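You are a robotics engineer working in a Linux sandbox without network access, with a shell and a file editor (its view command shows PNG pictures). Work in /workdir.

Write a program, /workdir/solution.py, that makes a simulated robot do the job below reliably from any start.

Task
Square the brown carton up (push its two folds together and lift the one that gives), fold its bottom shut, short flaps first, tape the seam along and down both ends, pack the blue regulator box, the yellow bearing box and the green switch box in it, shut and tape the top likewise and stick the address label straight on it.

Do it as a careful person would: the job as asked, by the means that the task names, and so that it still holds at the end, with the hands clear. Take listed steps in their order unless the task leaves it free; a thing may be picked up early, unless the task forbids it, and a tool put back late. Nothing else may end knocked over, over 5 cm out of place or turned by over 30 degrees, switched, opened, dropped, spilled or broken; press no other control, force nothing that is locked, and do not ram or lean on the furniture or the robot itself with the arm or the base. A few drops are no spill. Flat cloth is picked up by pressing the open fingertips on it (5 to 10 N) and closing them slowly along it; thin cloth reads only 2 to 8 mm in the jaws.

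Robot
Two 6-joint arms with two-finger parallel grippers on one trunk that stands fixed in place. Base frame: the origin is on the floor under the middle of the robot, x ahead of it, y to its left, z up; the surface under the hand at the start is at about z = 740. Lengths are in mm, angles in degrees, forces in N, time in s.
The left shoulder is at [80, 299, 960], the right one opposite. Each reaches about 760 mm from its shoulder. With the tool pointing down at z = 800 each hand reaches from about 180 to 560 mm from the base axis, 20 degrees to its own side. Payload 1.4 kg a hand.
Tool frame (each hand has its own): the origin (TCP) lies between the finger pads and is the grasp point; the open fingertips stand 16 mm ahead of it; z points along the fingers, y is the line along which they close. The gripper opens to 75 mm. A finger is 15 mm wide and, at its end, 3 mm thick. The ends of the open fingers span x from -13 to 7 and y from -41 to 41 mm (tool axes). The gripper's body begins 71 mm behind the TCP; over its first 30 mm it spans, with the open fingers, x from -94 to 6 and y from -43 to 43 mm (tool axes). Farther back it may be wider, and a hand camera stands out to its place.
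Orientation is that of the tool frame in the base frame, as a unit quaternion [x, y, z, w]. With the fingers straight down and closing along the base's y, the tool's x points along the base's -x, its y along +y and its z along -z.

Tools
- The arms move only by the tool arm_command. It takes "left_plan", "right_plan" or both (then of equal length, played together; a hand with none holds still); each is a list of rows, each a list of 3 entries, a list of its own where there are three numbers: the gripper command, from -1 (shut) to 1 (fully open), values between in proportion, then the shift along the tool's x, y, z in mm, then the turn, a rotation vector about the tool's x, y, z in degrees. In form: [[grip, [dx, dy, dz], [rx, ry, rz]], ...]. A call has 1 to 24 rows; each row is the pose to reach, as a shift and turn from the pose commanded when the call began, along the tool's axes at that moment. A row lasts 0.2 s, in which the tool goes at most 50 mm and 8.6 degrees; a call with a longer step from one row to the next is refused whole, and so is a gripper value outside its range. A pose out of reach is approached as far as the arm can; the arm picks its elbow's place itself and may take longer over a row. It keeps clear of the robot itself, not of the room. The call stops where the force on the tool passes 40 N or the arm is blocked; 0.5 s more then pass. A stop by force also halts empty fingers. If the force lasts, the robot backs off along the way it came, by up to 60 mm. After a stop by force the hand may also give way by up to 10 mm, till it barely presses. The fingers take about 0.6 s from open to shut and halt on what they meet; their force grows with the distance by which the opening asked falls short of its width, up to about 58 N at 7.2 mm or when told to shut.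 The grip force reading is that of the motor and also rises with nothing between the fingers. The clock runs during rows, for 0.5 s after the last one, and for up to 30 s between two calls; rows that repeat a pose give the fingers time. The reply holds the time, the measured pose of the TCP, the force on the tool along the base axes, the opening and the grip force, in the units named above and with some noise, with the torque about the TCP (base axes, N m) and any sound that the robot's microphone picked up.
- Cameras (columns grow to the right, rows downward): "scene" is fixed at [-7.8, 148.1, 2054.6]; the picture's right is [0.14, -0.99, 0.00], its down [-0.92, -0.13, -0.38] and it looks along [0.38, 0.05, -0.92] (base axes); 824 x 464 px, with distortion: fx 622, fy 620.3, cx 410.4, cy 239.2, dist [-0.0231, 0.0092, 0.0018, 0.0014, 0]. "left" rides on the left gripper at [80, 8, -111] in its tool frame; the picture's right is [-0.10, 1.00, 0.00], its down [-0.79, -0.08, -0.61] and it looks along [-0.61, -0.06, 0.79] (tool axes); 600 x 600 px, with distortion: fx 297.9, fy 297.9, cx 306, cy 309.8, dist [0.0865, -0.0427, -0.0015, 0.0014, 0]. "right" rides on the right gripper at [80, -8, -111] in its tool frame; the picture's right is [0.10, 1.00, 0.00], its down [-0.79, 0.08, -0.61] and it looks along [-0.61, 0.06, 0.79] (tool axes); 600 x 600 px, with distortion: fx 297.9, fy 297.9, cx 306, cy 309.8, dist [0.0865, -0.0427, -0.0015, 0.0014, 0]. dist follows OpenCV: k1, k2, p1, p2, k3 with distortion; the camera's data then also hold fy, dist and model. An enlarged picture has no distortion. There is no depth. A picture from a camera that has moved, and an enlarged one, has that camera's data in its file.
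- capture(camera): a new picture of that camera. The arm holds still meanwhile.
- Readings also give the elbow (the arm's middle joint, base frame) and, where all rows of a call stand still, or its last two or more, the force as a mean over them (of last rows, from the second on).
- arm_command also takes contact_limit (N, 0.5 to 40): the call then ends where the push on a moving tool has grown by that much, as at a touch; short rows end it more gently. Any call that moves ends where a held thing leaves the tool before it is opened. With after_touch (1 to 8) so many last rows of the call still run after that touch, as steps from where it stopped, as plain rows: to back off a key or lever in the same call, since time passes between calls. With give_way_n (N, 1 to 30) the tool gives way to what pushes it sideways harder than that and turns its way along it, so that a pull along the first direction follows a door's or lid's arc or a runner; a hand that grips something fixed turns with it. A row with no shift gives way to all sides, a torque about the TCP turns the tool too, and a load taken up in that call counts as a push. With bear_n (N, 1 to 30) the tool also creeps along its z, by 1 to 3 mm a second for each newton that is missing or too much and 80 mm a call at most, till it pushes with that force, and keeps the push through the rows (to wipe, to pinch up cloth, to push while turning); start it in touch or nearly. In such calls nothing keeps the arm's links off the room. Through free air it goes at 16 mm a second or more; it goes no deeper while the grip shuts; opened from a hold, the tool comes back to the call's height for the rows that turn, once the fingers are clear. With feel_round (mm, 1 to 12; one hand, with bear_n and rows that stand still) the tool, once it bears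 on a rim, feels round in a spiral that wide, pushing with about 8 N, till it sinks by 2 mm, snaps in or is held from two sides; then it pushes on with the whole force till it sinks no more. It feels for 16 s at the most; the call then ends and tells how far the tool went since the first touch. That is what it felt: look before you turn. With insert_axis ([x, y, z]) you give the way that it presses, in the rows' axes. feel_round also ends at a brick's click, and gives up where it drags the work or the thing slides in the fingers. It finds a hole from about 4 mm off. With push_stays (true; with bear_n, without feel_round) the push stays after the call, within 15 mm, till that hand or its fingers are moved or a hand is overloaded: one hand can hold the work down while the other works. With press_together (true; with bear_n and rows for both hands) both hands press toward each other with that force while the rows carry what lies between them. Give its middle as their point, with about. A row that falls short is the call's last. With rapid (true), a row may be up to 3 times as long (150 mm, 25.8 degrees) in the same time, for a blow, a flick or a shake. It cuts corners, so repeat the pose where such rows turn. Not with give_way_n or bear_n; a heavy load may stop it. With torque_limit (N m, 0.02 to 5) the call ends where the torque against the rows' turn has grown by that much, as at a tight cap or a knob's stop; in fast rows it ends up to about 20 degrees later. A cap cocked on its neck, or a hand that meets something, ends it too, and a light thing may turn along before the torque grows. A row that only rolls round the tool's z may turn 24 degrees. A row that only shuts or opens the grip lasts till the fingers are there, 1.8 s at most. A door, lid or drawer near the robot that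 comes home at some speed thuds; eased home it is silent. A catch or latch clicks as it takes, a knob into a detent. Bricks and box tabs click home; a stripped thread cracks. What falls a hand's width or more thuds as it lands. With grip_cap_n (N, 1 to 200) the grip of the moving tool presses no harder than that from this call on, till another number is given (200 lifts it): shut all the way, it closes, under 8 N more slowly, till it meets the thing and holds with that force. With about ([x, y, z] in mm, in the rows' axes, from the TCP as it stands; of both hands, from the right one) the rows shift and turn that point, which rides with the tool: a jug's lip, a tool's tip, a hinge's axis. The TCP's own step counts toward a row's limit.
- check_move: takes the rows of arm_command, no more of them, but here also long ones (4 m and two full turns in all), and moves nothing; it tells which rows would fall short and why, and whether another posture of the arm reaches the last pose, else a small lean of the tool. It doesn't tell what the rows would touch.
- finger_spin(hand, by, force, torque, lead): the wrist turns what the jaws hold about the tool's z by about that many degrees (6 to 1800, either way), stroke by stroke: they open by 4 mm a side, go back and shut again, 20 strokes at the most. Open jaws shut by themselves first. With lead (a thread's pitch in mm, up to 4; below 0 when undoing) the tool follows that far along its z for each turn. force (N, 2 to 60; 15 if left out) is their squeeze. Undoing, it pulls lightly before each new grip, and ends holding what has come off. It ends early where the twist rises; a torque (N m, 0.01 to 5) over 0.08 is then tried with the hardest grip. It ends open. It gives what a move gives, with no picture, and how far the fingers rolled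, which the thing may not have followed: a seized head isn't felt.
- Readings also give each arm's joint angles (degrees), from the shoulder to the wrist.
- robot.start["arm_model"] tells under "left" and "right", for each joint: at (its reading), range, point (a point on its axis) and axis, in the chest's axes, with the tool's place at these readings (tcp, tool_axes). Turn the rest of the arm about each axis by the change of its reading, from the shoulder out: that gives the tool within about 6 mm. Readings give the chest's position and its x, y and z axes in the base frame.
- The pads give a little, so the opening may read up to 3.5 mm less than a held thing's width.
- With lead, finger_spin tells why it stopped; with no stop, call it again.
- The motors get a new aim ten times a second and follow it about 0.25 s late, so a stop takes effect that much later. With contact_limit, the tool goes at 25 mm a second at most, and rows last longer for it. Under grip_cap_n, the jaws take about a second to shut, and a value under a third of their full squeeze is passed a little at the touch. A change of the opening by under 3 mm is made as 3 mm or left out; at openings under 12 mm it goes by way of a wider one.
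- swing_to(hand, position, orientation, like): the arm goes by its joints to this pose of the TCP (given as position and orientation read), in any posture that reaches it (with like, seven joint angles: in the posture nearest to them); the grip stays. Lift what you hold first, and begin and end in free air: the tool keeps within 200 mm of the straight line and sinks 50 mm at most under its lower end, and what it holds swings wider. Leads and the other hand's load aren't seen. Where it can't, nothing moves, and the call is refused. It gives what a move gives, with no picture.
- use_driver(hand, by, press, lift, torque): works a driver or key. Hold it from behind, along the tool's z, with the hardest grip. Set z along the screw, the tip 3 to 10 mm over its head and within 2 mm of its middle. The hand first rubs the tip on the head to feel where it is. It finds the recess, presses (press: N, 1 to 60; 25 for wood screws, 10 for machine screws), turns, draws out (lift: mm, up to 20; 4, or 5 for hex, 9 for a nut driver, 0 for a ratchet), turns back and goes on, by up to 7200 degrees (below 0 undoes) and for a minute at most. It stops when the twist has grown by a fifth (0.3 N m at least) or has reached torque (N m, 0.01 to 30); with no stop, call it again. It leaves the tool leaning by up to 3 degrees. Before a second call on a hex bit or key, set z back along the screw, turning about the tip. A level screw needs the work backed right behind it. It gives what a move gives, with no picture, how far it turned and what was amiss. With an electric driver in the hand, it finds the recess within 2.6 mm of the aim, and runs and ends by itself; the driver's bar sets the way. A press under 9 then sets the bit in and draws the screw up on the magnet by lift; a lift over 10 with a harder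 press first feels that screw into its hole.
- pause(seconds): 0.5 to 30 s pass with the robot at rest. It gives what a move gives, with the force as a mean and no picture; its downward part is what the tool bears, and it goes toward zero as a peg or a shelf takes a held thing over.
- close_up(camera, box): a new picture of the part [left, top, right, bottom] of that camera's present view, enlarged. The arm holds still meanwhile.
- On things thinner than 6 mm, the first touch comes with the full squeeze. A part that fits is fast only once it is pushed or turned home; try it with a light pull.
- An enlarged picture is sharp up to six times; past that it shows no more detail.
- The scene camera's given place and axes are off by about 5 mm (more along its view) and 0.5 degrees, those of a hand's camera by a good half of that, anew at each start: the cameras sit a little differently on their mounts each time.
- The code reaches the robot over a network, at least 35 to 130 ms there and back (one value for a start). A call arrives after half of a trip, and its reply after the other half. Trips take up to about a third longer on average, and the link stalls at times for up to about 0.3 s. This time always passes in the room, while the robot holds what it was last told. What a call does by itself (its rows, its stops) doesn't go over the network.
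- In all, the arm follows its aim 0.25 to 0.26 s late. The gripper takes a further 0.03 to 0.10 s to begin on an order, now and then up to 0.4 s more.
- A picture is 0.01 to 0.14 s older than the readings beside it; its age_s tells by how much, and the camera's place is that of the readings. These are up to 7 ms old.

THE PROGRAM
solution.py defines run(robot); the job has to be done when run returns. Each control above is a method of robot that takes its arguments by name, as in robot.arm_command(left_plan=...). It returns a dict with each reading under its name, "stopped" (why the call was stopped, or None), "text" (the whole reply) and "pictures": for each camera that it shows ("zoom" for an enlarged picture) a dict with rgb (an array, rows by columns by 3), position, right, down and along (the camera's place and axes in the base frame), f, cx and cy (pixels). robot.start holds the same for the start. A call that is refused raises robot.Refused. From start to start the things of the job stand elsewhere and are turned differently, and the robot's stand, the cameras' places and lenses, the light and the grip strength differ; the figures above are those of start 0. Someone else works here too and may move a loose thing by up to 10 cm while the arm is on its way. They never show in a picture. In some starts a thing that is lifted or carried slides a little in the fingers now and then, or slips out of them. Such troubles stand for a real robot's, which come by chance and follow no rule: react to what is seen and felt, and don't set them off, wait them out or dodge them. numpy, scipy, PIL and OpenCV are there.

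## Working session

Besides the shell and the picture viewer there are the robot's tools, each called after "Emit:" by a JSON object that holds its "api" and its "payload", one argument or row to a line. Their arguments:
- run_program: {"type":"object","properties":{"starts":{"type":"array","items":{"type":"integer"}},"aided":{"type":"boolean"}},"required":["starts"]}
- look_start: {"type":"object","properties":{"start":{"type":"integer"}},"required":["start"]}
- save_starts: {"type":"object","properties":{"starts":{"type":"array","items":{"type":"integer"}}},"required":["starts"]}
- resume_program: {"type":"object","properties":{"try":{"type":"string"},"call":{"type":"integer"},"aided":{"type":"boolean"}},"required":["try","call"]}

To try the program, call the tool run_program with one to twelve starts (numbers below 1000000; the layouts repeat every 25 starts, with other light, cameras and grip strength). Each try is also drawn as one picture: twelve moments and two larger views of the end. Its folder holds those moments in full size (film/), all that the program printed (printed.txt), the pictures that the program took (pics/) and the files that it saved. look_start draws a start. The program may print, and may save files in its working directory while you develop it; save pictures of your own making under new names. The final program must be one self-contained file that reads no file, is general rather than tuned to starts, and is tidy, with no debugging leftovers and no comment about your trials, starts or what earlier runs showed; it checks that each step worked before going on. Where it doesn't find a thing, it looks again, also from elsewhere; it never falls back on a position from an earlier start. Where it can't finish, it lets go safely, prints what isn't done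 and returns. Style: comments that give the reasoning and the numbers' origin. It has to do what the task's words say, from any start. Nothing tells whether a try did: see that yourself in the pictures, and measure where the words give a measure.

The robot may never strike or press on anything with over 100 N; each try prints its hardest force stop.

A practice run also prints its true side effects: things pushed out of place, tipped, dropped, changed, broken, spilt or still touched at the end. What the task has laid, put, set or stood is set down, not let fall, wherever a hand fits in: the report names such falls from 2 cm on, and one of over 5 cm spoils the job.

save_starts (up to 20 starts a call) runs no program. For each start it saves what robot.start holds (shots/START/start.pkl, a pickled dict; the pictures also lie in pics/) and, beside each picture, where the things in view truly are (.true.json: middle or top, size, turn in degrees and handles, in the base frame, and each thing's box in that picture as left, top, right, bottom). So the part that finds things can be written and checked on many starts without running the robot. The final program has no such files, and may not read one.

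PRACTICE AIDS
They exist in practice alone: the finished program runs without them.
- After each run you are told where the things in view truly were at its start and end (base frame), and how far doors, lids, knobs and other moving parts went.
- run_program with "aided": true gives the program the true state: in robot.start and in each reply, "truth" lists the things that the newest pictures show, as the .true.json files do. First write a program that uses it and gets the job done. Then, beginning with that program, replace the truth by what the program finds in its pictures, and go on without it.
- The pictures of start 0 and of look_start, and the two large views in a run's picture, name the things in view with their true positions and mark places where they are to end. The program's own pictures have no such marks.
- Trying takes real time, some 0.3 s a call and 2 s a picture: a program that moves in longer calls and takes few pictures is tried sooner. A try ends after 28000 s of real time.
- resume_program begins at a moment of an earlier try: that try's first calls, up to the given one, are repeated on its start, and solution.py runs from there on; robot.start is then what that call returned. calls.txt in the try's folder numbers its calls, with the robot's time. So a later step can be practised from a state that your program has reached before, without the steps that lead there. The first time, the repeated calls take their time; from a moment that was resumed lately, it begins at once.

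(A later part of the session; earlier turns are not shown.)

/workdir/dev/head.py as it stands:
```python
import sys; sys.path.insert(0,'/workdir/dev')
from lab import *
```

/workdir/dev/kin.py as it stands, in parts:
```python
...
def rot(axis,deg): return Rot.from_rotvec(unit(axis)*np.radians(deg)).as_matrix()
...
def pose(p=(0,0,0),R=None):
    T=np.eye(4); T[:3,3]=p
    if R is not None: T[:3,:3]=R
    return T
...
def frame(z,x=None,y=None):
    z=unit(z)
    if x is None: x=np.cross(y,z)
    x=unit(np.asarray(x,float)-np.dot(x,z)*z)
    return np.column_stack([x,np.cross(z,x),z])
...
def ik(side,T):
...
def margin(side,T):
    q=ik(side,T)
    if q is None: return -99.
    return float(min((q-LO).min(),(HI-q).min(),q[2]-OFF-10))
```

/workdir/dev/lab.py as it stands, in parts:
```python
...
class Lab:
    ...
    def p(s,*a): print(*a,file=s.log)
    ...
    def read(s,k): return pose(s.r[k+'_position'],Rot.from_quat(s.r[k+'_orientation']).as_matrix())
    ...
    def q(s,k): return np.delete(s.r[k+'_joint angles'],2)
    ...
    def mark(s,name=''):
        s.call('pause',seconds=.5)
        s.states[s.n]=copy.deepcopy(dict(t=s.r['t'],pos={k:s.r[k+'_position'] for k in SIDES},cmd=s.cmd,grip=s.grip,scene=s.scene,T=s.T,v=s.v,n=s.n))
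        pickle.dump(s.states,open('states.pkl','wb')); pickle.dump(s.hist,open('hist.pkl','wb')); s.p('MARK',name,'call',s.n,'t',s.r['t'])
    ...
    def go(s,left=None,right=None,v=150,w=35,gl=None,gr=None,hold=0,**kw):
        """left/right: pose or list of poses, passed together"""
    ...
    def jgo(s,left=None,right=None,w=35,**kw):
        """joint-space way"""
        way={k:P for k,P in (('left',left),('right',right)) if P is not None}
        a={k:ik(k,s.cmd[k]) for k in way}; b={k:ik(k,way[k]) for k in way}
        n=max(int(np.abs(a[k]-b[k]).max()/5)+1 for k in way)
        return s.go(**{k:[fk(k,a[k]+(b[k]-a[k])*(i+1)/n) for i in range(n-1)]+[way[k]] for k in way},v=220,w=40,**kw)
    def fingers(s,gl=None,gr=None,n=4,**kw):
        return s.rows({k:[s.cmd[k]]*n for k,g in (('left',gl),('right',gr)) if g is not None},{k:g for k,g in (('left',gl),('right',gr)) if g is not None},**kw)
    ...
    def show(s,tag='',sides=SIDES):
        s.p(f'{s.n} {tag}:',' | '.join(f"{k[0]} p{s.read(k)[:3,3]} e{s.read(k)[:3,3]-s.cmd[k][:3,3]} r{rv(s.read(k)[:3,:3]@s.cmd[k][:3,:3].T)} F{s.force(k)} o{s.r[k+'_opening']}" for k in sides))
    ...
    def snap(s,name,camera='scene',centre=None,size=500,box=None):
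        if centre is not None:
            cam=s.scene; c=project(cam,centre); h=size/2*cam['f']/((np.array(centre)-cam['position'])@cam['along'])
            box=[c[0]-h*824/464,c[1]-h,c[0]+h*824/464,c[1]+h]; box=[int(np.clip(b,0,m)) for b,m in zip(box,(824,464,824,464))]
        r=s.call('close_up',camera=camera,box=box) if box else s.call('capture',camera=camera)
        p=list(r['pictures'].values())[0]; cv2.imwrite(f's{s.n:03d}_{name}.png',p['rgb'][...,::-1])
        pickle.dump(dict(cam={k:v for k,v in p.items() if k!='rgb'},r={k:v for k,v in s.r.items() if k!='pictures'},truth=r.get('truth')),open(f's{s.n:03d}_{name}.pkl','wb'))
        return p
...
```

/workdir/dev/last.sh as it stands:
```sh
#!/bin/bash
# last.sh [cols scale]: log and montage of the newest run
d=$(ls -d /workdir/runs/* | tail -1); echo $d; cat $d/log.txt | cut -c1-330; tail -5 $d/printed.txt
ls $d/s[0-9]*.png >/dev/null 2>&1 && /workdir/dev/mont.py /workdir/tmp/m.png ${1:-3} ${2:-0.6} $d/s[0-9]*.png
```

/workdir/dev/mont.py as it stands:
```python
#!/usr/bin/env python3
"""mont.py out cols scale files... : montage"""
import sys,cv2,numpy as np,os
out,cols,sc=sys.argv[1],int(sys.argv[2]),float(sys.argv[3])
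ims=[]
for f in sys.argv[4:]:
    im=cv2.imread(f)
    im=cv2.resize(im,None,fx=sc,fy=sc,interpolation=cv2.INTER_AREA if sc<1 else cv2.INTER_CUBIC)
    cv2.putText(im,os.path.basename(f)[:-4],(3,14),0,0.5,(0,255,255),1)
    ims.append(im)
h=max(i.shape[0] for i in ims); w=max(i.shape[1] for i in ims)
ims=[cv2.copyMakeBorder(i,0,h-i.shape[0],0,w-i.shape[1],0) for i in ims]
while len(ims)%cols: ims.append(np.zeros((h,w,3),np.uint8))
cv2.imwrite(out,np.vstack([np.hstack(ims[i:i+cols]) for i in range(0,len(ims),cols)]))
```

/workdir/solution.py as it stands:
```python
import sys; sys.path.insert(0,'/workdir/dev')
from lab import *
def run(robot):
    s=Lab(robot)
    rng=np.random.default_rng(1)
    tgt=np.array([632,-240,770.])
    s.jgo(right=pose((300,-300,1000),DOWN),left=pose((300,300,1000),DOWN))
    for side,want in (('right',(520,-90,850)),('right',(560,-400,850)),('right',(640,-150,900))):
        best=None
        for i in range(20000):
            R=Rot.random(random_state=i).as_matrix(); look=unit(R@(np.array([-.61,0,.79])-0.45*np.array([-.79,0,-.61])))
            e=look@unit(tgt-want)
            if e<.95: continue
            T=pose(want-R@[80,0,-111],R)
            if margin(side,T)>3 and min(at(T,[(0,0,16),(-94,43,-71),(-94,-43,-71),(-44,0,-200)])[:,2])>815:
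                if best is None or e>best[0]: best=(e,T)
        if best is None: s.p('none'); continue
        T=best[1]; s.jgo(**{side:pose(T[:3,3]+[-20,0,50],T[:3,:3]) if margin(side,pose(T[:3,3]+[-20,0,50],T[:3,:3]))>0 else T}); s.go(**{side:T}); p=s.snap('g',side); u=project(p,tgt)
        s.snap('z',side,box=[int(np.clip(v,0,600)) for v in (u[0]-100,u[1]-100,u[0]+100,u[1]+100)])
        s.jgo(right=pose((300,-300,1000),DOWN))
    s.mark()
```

View /workdir/tmp/m.png

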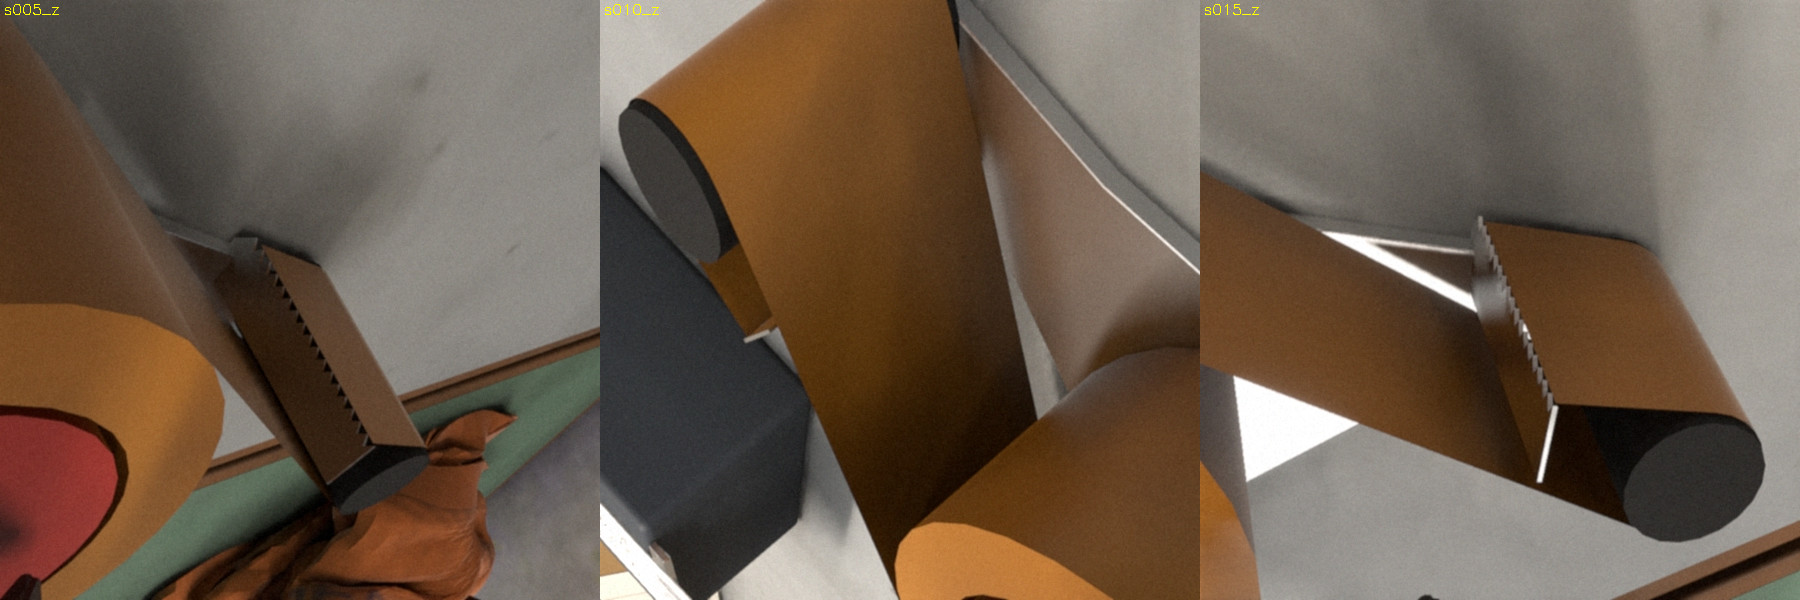

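```bash
cd /workdir
cd dev; cat > t_tape_kin.py <<'E'
from kin import *
np.set_printoptions(precision=0,suppress=True,linewidth=160)
def gun(p,t,lam):
    l=np.radians(lam); gx=-(np.sin(l)*t+np.cos(l)*Z); R=frame(np.cross(Z,t),gx)
    return pose(p-R@[141.5,-50.5,0],R)
def grasp(al,flip,x=-60): 
    return pose((x,-17,0),rot(Y,-al)@frame(-Z,X if flip else -X))
res=[]
for flip in (0,1):
  for al in (-15,0,15,30,45,55):
    for c in ((400,0),(400,80),(450,0),(450,80),(350,40),(500,40)):
      for psi in range(0,360,15):
        t=rot(Z,psi)@X; m=[]
        for h in (840,928):
            for u,dz,lam in ((-132,-55,-25),(-132,0,-15),(-60,12,5),(0,12,25),(100,12,50),(132,0,65),(132,-60,70),(135,-60,30)):
                T=gun(np.array([*c,h+dz])+u*t,t,lam)@grasp(al,flip); m.append(margin('right',T))
        res.append((min(m),flip,al,c,psi,np.array(m)))
for flip in (0,1):
  for al in (-15,0,15,30,45,55):
    for r in sorted([r for r in res if r[1]==flip and r[2]==al],key=lambda r:-r[0])[:3]: print(round(r[0]),*r[1:])
E
python3 t_tape_kin.py
```

```text
-50 0 -15 (450, 80) 165 [-20. -29. -50. -50. -17. -10. -21. -38. -20. -29. -50. -50. -17.   1.  -4. -38.]
-50 0 -15 (400, 0) 105 [-42. -48. -50. -27.  -2.  10.  14. -18. -37. -48. -50. -27.  -2.  10.  14. -18.]
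-51 0 -15 (450, 80) 105 [-40. -51. -49. -27.  -3.  10.   2. -18. -40. -51. -49. -27.  -3.  10.  13. -18.]
-57 0 0 (400, 0) 90 [-37. -47. -57. -37. -12.   3.   8. -32. -37. -47. -57. -37. -12.   3.   8. -32.]
-57 0 0 (400, 0) 105 [-37. -47. -57. -37. -12.   3.   8. -32. -37. -47. -57. -37. -12.   3.   8. -32.]
-57 0 0 (400, 0) 120 [-37. -47. -57. -37. -12.   3.   8. -32. -37. -47. -57. -37. -12.   3.   8. -32.]
-48 0 15 (400, 0) 165 [-48. -43. -36. -26. -12.   1. -30. -30. -48. -43. -36. -26. -12.   1.   6. -30.]
-56 0 15 (400, 80) 135 [-47. -56. -55. -41. -22.  -6.   0. -43. -47. -56. -55. -41. -22.  -6.   0. -43.]
-56 0 15 (450, 80) 135 [-48. -56. -54. -40. -20.  -4.   2. -40. -48. -56. -54. -40. -20.  -4.   2. -40.]
-39 0 30 (450, 0) 150 [-37. -35. -34. -30. -23. -11.  -5. -39. -37. -35. -34. -30. -23. -11.  -5. -39.]
-40 0 30 (350, 40) 165 [-29. -28. -30. -28. -24. -14.  -8. -40. -29. -28. -30. -28. -24. -14.  -8. -40.]
-45 0 30 (400, 0) 150 [-38. -35. -36. -33. -28. -18. -11. -45. -38. -35. -36. -33. -28. -18. -11. -45.]
-54 0 45 (400, 0) 135 [-37. -38. -46. -52. -54. -40. -34. -51. -37. -38. -46. -52. -54. -40. -34. -51.]
-60 0 45 (450, 0) 135 [-37. -37. -43. -47. -57. -60. -59. -60. -37. -37. -43. -47. -57. -60. -59. -60.]
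-61 0 45 (350, 40) 150 [-29. -30. -39. -45. -61. -51. -47. -58. -29. -30. -39. -45. -61. -51. -47. -58.]
-99 0 55 (400, 0) 0 [-21. -99. -99. -99. -99. -99. -99. -99. -99. -99. -99. -99. -99. -99. -99. -99.]
-99 0 55 (400, 0) 15 [ -2. -19. -99. -99. -99. -99. -99. -99. -21. -44. -99. -99. -99. -99. -99. -99.]
-99 0 55 (400, 0) 30 [ 14.  -4. -99. -99. -99. -99. -99. -99.  -6. -25. -99. -99. -99. -99. -99. -99.]
8 1 -15 (450, 80) 135 [ 8. 16. 17. 17. 20. 22. 15.  8. 22. 34. 37. 37. 37. 36. 26. 24.]
5 1 -15 (500, 40) 135 [15. 21. 19. 18. 18. 17.  9.  5. 28. 37. 38. 37. 36. 32. 21. 23.]
3 1 -15 (500, 40) 120 [ 3. 14. 18. 19. 27. 33. 28. 15. 19. 32. 37. 38. 43. 45. 37. 29.]
30 1 0 (450, 80) 135 [35. 46. 47. 44. 41. 38. 30. 33. 51. 56. 67. 64. 54. 47. 41. 51.]
29 1 0 (500, 40) 120 [29. 42. 47. 47. 46. 38. 30. 41. 47. 61. 67. 66. 46. 31. 33. 50.]
28 1 0 (400, 80) 135 [28. 41. 45. 43. 40. 38. 30. 32. 45. 58. 63. 64. 47. 41. 40. 50.]
30 1 15 (450, 0) 135 [38. 44. 63. 55. 43. 32. 30. 53. 38. 44. 69. 72. 43. 32. 30. 53.]
30 1 15 (450, 80) 135 [47. 53. 73. 70. 41. 32. 30. 50. 47. 46. 59. 63. 41. 32. 30. 50.]
29 1 15 (400, 80) 150 [36. 42. 64. 57. 48. 37. 29. 54. 36. 33. 62. 74. 48. 37. 35. 59.]
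15 1 30 (350, 40) 150 [35. 43. 69. 61. 32. 18. 15. 47. 24. 18. 51. 60. 32. 18. 15. 47.]
13 1 30 (400, 0) 135 [39. 47. 71. 64. 28. 16. 13. 43. 39. 35. 53. 58. 28. 16. 13. 43.]
-1 1 30 (450, 0) 135 [39. 41. 69. 70. 33. 20. 18. 48. 14. -1. 45. 58. 33. 20. 18. 48.]
-99 1 45 (400, 0) 0 [-47. -60. -99. -99. -99. -99. -99. -99. -52. -99. -99. -99. -99. -99. -99. -99.]
-99 1 45 (400, 0) 15 [-58. -51. -99. -99. -99. -99. -99. -99. -58. -57. -99. -99. -99. -99. -99. -99.]
-99 1 45 (400, 0) 30 [-47. -31. -99. -99. -99. -99. -99. -99. -47. -39. -99. -99. -99. -99. -99. -99.]
-99 1 55 (400, 0) 0 [-50. -60. -99. -99. -99. -99. -99. -99. -50. -99. -99. -99. -99. -99. -99. -99.]
-99 1 55 (400, 0) 15 [-59. -44. -99. -99. -99. -99. -99. -99. -59. -46. -99. -99. -99. -99. -99. -99.]
-99 1 55 (400, 0) 30 [-35. -20. -99. -99. -99. -99. -99. -99. -35. -30. -99. -99. -99. -99. -99. -99.]
```

```bash
cd /workdir
cat >> dev/lab.py <<'E'
ROLLER=np.array([141.5,-50.5,0])
def gunpose(p,t,lam):
    l=np.radians(lam); gx=-(np.sin(l)*t+np.cos(l)*Z); R=frame(np.cross(Z,t),gx)
    return pose(p-R@ROLLER,R)
def grasp(flip,x=-60,z=0,al=0): return pose((x,-17,z),rot(Y,-al)@frame(-Z,X if flip else -X))
def settle(s,side,T,n=2,**kw):
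    s.go(**{side:T},**kw)
    for i in range(n):
        M=s.read(side); s.go(**{side:pose(s.cmd[side][:3,3]+T[:3,3]-M[:3,3],T[:3,:3]@M[:3,:3].T@s.cmd[side][:3,:3])})
E
cat dev/head.py - > solution.py <<'E'
def run(robot):
    s=Lab(robot)
    G=pose((499,-246,769),rot(Z,10)); up=pose((0,0,70))
    T=G@grasp(0,-58,-3)
    s.go(right=up@T,gr=0.2); settle(s,'right',T,1); s.snap('r','right'); s.fingers(gr=-1); s.show('grip',['right'])
    s.go(right=pose((0,0,50))@T,v=60); s.show('lift',['right']); s.snap('r','right'); s.p(s.T['red tape gun']); s.p(s.r['right_moment'],s.q('right')-ik('right',s.cmd['right']),s.r['right_finger_force'])
    T2=pose((400,-330,766),rot(Z,-100)@T[:3,:3])
    s.go(right=pose((0,0,50))@T2); s.show('over',['right']); s.go(right=T2,v=50); s.fingers(gr=0.2); s.go(right=up@T2); s.snap('park',centre=(420,-400,770),size=350)
    g=s.T['red tape gun']; s.p(g); G=pose(g['centre'],rot(Z,g['yaw'])); s.v['park']=G
    T=G@grasp(1,-34,-5)
    s.jgo(right=up@T); s.mark('parked'); settle(s,'right',T,1); s.snap('r','right'); s.fingers(gr=-1); s.show('grip',['right'])
    s.go(right=pose((0,0,120))@T,v=60); s.show('lift',['right']); s.snap('r','right'); s.p(s.T['red tape gun']); s.p(s.r['right_moment'],s.q('right')-ik('right',s.cmd['right']))
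    t=rot(Z,105)@X
    T=gunpose(np.array([470,-70,850.]),t,30)@grasp(1,-34,-5); s.p(ik('right',T))
    s.jgo(right=[pose((0,0,100))@T][0]); s.go(right=T); s.show('hang',['right']); s.p(s.r['right_moment'],s.q('right')-ik('right',s.cmd['right']))
    s.snap('hang',centre=(450,0,850),size=450); s.snap('r','right'); s.p(s.T['red tape gun'])
    s.mark('gun')
E
```

```text
(no output)
```

Emit:
{"api": "run_program", "payload": {
  "starts": [0],
  "aided": true
}}

```text
start 0: the program ran to its end; ended at 39 s after 26 calls; force stops 0; side effects: tape gun is still touched; picture: runs/014_start0/film.png
truly, at the start (base frame, mm): blue regulator box middle [582.0, 418.0, 760.0], turned 102.0 degrees; brown carton inside top [410.0, 175.0, 828.0], turned -90.0 degrees; yellow bearing box middle [358.0, 490.0, 755.0], turned -133.0 degrees; green switch box middle [677.0, 339.0, 757.0], turned 87.0 degrees; address label middle [690.0, -60.0, 815.0], turned -90.0 degrees; brown carton back bottom flap middle [361.0, 5.0, 752.0], turned to 0.0 degrees (shut 90.0, open 0.0); brown carton back wall middle [455.0, 5.0, 752.0], turned to 178.0 degrees (shut 90.0, open 0.0); brown carton left bottom flap middle [365.0, 210.0, 749.0], turned to 0.0 degrees (shut 90.0, open 0.0); brown carton front bottom flap middle [361.0, 175.0, 742.0], turned to 0.0 degrees (shut 90.0, open 0.0); brown carton left wall middle [455.0, 210.0, 749.0], turned to 2.0 degrees (shut 90.0, open 0.0); brown carton back top flap middle [549.0, 5.0, 752.0], turned to 0.0 degrees (shut 90.0, open 0.0); red tape gun middle [499.0, -246.0, 769.0], turned 10.0 degrees; brown carton left top flap middle [545.0, 210.0, 749.0], turned to 0.0 degrees (shut 90.0, open 0.0); brown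 carton front top flap middle [549.0, 175.0, 742.0], turned to 0.0 degrees (shut 90.0, open 0.0)
truly, at the end (base frame, mm): blue regulator box middle [582.0, 418.0, 760.0], turned 102.0 degrees; brown carton inside top [410.0, 175.0, 828.0], turned -90.0 degrees; yellow bearing box middle [358.0, 490.0, 755.0], turned -133.0 degrees; green switch box middle [677.0, 339.0, 757.0], turned 87.0 degrees; address label middle [690.0, -60.0, 815.0], turned -90.0 degrees; red tape gun middle [464.0, -53.0, 961.0], turned -89.0 degrees; brown carton back wall middle [455.0, 5.0, 752.0], turned to 178.0 degrees (shut 90.0, open 0.0); brown carton back top flap middle [549.0, 5.0, 752.0], turned to 0.0 degrees (shut 90.0, open 0.0); brown carton back bottom flap middle [361.0, 5.0, 752.0], turned to 0.0 degrees (shut 90.0, open 0.0); brown carton left bottom flap middle [365.0, 210.0, 749.0], turned to 0.0 degrees (shut 90.0, open 0.0); brown carton front bottom flap middle [361.0, 175.0, 742.0], turned to 0.0 degrees (shut 90.0, open 0.0); brown carton front top flap middle [549.0, 175.0, 742.0], turned to 0.0 degrees (shut 90.0, open 0.0); brown carton left wall middle [455.0, 210.0, 749.0], turned to 2.0 degrees (shut 90.0, open 0.0); label feeder middle [716.0, -60.0, 777.0], turned -90.0 degrees; brown carton left top flap middle [545.0, 210.0, 749.0], turned to 0.0 degrees (shut 90.0, open 0.0)
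truly, parts that move: brown carton back bottom flap turns from 90 (shut) to 0 (open) degrees: 0 at the start, 0 to 0 on the way, 0 at the end; brown carton back wall turns from 90 (shut) to 0 (open) degrees: 178 at the start, 178 to 178 on the way, 178 at the end; brown carton left bottom flap turns from 90 (shut) to 0 (open) degrees: 0 at the start, 0 to 0 on the way, 0 at the end; brown carton front bottom flap turns from 90 (shut) to 0 (open) degrees: 0 at the start, 0 to 0 on the way, 0 at the end; brown carton left wall turns from 90 (shut) to 0 (open) degrees: 2 at the start, 2 to 2 on the way, 2 at the end; brown carton back top flap turns from 90 (shut) to 0 (open) degrees: 0 at the start, 0 to 0 on the way, 0 at the end; brown carton left top flap turns from 90 (shut) to 0 (open) degrees: 0 at the start, 0 to 0 on the way, 0 at the end; brown carton front top flap turns from 90 (shut) to 0 (open) degrees: 0 at the start, 0 to 0 on the way, 0 at the end
```

```bash
/workdir/dev/last.sh 4 0.6
```

```text
/workdir/runs/014_start0
5 grip: r p[ 444.5 -272.9  769.3] e[ 1.5  0.3 10.5] r[-0.  -0.8  0.2] F[-1.9  0.4  4.3] o21.7
6 lift: r p[ 432.  -274.5  798.4] e[-12.8  -1.7 -17.6] r[-0.6  3.3  0.1] F[ 5.2  0.5 -6.6] o21.7
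{'name': 'red tape gun', 'centre': [488.0, -250.0, 793.0], 'size': [307.0, 125.0, 58.0], 'yaw': 7.0, 'tilt': 4, 'foot_top_z': [753.0, 834.0], 'handles': [[398.0, -279.0, 799.0]]}
[-0.11, 0.35, 0.04] [ 0.   2.1  1.3 -0.   0.3 -0.1] 58.0
8 over: r p[ 391.3 -325.8  804.7] e[ -8.7   4.2 -11.3] r[1.  2.4 0.2] F[ 6.5 -0.9 -6.6] o21.7
{'name': 'red tape gun', 'centre': [418.0, -389.0, 769.0], 'size': [307.0, 125.0, 58.0], 'yaw': -93.0, 'tilt': 0, 'foot_top_z': [740.0, 798.0], 'handles': [[405.0, -295.0, 769.0]]}
MARK parked call 15 t 25.9
19 grip: r p[ 404.2 -354.6  763.7] e[ 2.5 -2.5  4.4] r[-0.3 -1.  -0.2] F[0.4 0.1 1.3] o22.0
20 lift: r p[ 395.  -349.8  868.6] e[ -7.8   4.4 -15.4] r[1.8 2.6 0.2] F[-0.1 -0.1 -6.7] o22.0
{'name': 'red tape gun', 'centre': [408.0, -383.0, 871.0], 'size': [307.0, 125.0, 58.0], 'yaw': -96.0, 'tilt': 5, 'foot_top_z': [832.0, 910.0], 'handles': [[400.0, -289.0, 876.0]]}
[0.15, 0.02, 0.04] [-0.2  1.8  1.  -0.1 -1.6 -0.4]
[ 48.8  14.1 128.7 -52.8 123.8 -30. ]
23 hang: r p[456.3 -15.  990.5] e[ -3.3  -3.  -28.2] r[-3.1  4.3  0.4] F[0.6 0.2 1.1] o22.0
[0.07, 0.08, 0.04] [-0.2  0.9  0.9  4.2 -0.7  1.4]
{'name': 'red tape gun', 'centre': [464.0, -53.0, 961.0], 'size': [307.0, 125.0, 58.0], 'yaw': -89.0, 'tilt': 81, 'foot_top_z': [795.0, 1128.0], 'handles': [[458.0, 10.0, 1032.0]]}
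MARK gun call 26 t 39.3
```

View /workdir/tmp/m.png

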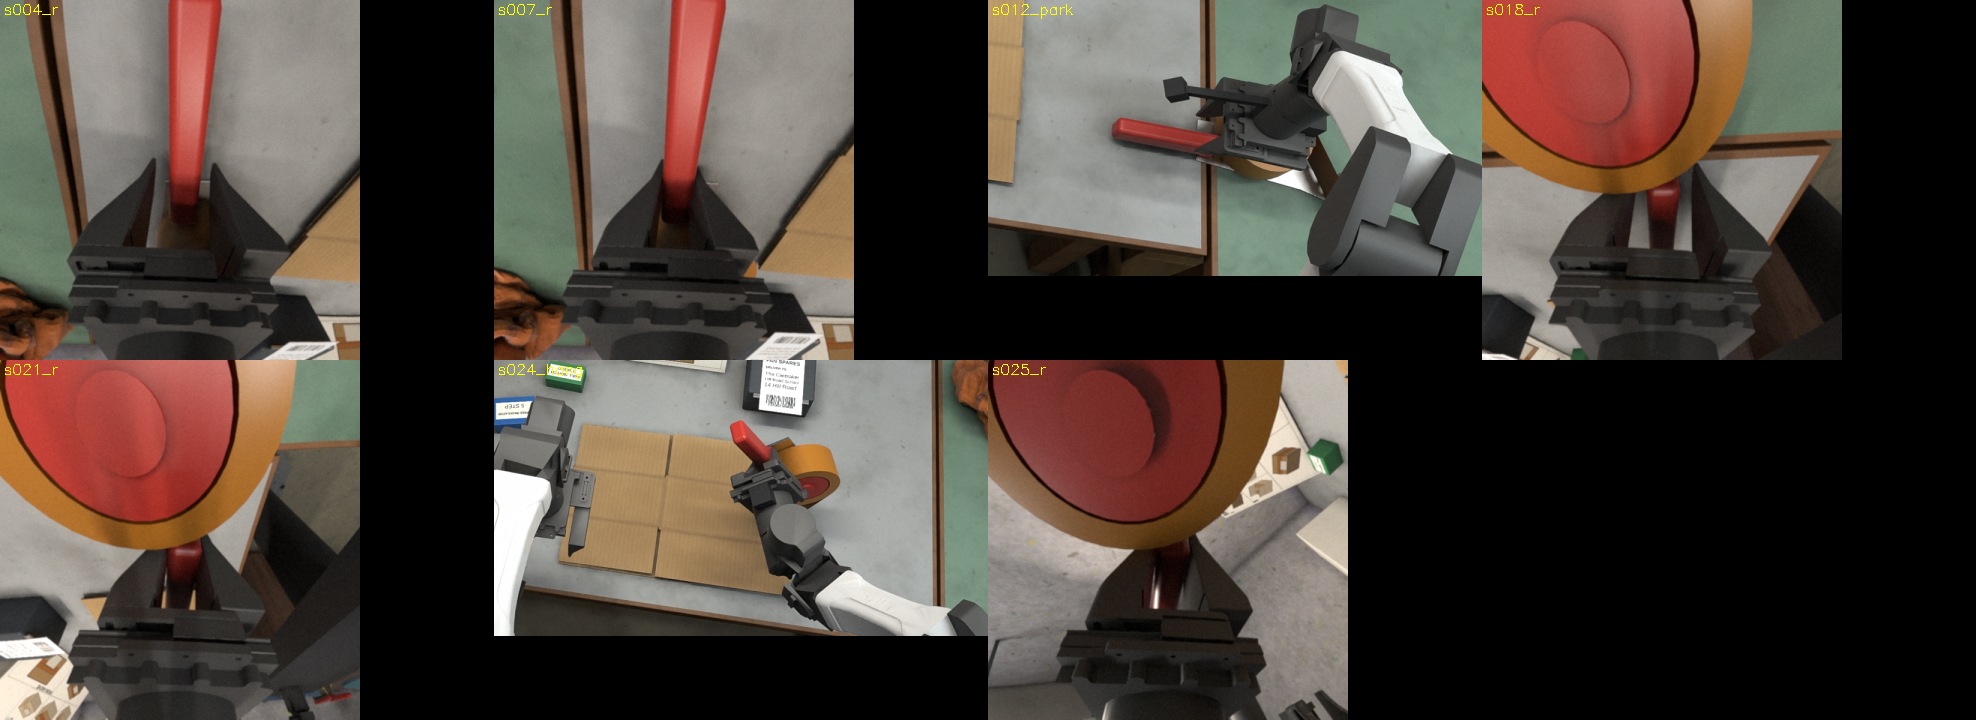

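```bash
cd /workdir && ls dev runs && cat dev/head.py && cat dev/kin.py
```

```text
dev:
__pycache__
head.py
kin.py
lab.py
last.sh
mont.py
overview.py
t_cal.py
t_cal2.py
t_g.py
t_kin.py
t_tape_kin.py

runs:
002_start1
004_start0
005_start0
006_start0
007_start0
008_start0
008_start11
009_start0
010_start0
011_start0
012_start0
013_start0
014_start0
import sys; sys.path.insert(0,'/workdir/dev')
from lab import *
import numpy as np
from scipy.spatial.transform import Rotation as Rot
def unit(v):
    v=np.asarray(v,float); return v/np.linalg.norm(v)
def rot(axis,deg): return Rot.from_rotvec(unit(axis)*np.radians(deg)).as_matrix()
def rv(R): return np.degrees(Rot.from_matrix(R).as_rotvec())
def pose(p=(0,0,0),R=None):
    T=np.eye(4); T[:3,3]=p
    if R is not None: T[:3,:3]=R
    return T
def inv(T):
    return pose(-T[:3,:3].T@T[:3,3],T[:3,:3].T)
def at(T,p): return np.asarray(p,float)@T[:3,:3].T+T[:3,3]
def frame(z,x=None,y=None):
    z=unit(z)
    if x is None: x=np.cross(y,z)
    x=unit(np.asarray(x,float)-np.dot(x,z)*z)
    return np.column_stack([x,np.cross(z,x),z])
X,Y,Z=np.eye(3)
DOWN=frame(-Z,-X)
def blend(A,B,t):
    return pose(A[:3,3]*(1-t)+B[:3,3]*t, Rot.from_rotvec(np.radians(rv(B[:3,:3]@A[:3,:3].T))*t).as_matrix()@A[:3,:3])
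L1,L2,OFF,L3,TZ,TX=264.0,252.2,13.76,74.0,166.0,44.3
LO=np.array([-148,-88,2,-88,2,-118.]); HI=np.array([173,118,175,88,178,118.])
def base(side): return np.array([60.,300 if side=='left' else -300,960])
def fk(side,q,pts=False):
    """q: six joint readings"""
    s=-1 if side=='left' else 1
    Rz=rot(Z,s*q[0]); u=Rz[:,0]
    d=lambda a: u*np.sin(np.radians(a))+Z*np.cos(np.radians(a))
    S=base(side)+20*u; E=S+L1*d(q[1]); P=E+L2*d(q[1]+q[2]-OFF); a=q[1]+q[2]+q[3]; W=P+L3*d(a)
    R=Rz@rot(Y,a)@rot(X,-s*-1*(q[4]-90))@rot(Z,s*q[5])
    T=pose(W+R@[TX,0,TZ],R)
    return (T,S,E,P,W) if pts else T
def ik(side,T):
    s=-1 if side=='left' else 1
    R=T[:3,:3]; W=T[:3,3]-R@[TX,0,TZ]-base(side)
    az=np.degrees(np.arctan2(W[1],W[0])); Rz=rot(Z,az); Rl=Rz.T@R; z=Rl[:,2]
    a=np.degrees(np.arctan2(z[0],z[2])); a=(a+30)%360-30
    b=-np.degrees(np.arcsin(np.clip(z[1],-1,1)))
    M=(rot(Y,a)@rot(X,b)).T@Rl; c=np.degrees(np.arctan2(M[1,0],M[0,0]))
    r=np.hypot(W[0],W[1])-20-L3*np.sin(np.radians(a)); h=W[2]-L3*np.cos(np.radians(a))
    D=np.hypot(r,h); ce=(D*D-L1*L1-L2*L2)/(2*L1*L2)
    if abs(ce)>1: return None
    e=np.arccos(ce); q2=np.degrees(np.arctan2(r,h)-np.arctan2(L2*np.sin(e),L1+L2*np.cos(e))); q4=np.degrees(e)+OFF
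    return np.array([s*az,q2,q4,a-q2-q4,90+s*b,s*c])
def margin(side,T):
    q=ik(side,T)
    if q is None: return -99.
    return float(min((q-LO).min(),(HI-q).min(),q[2]-OFF-10))
```

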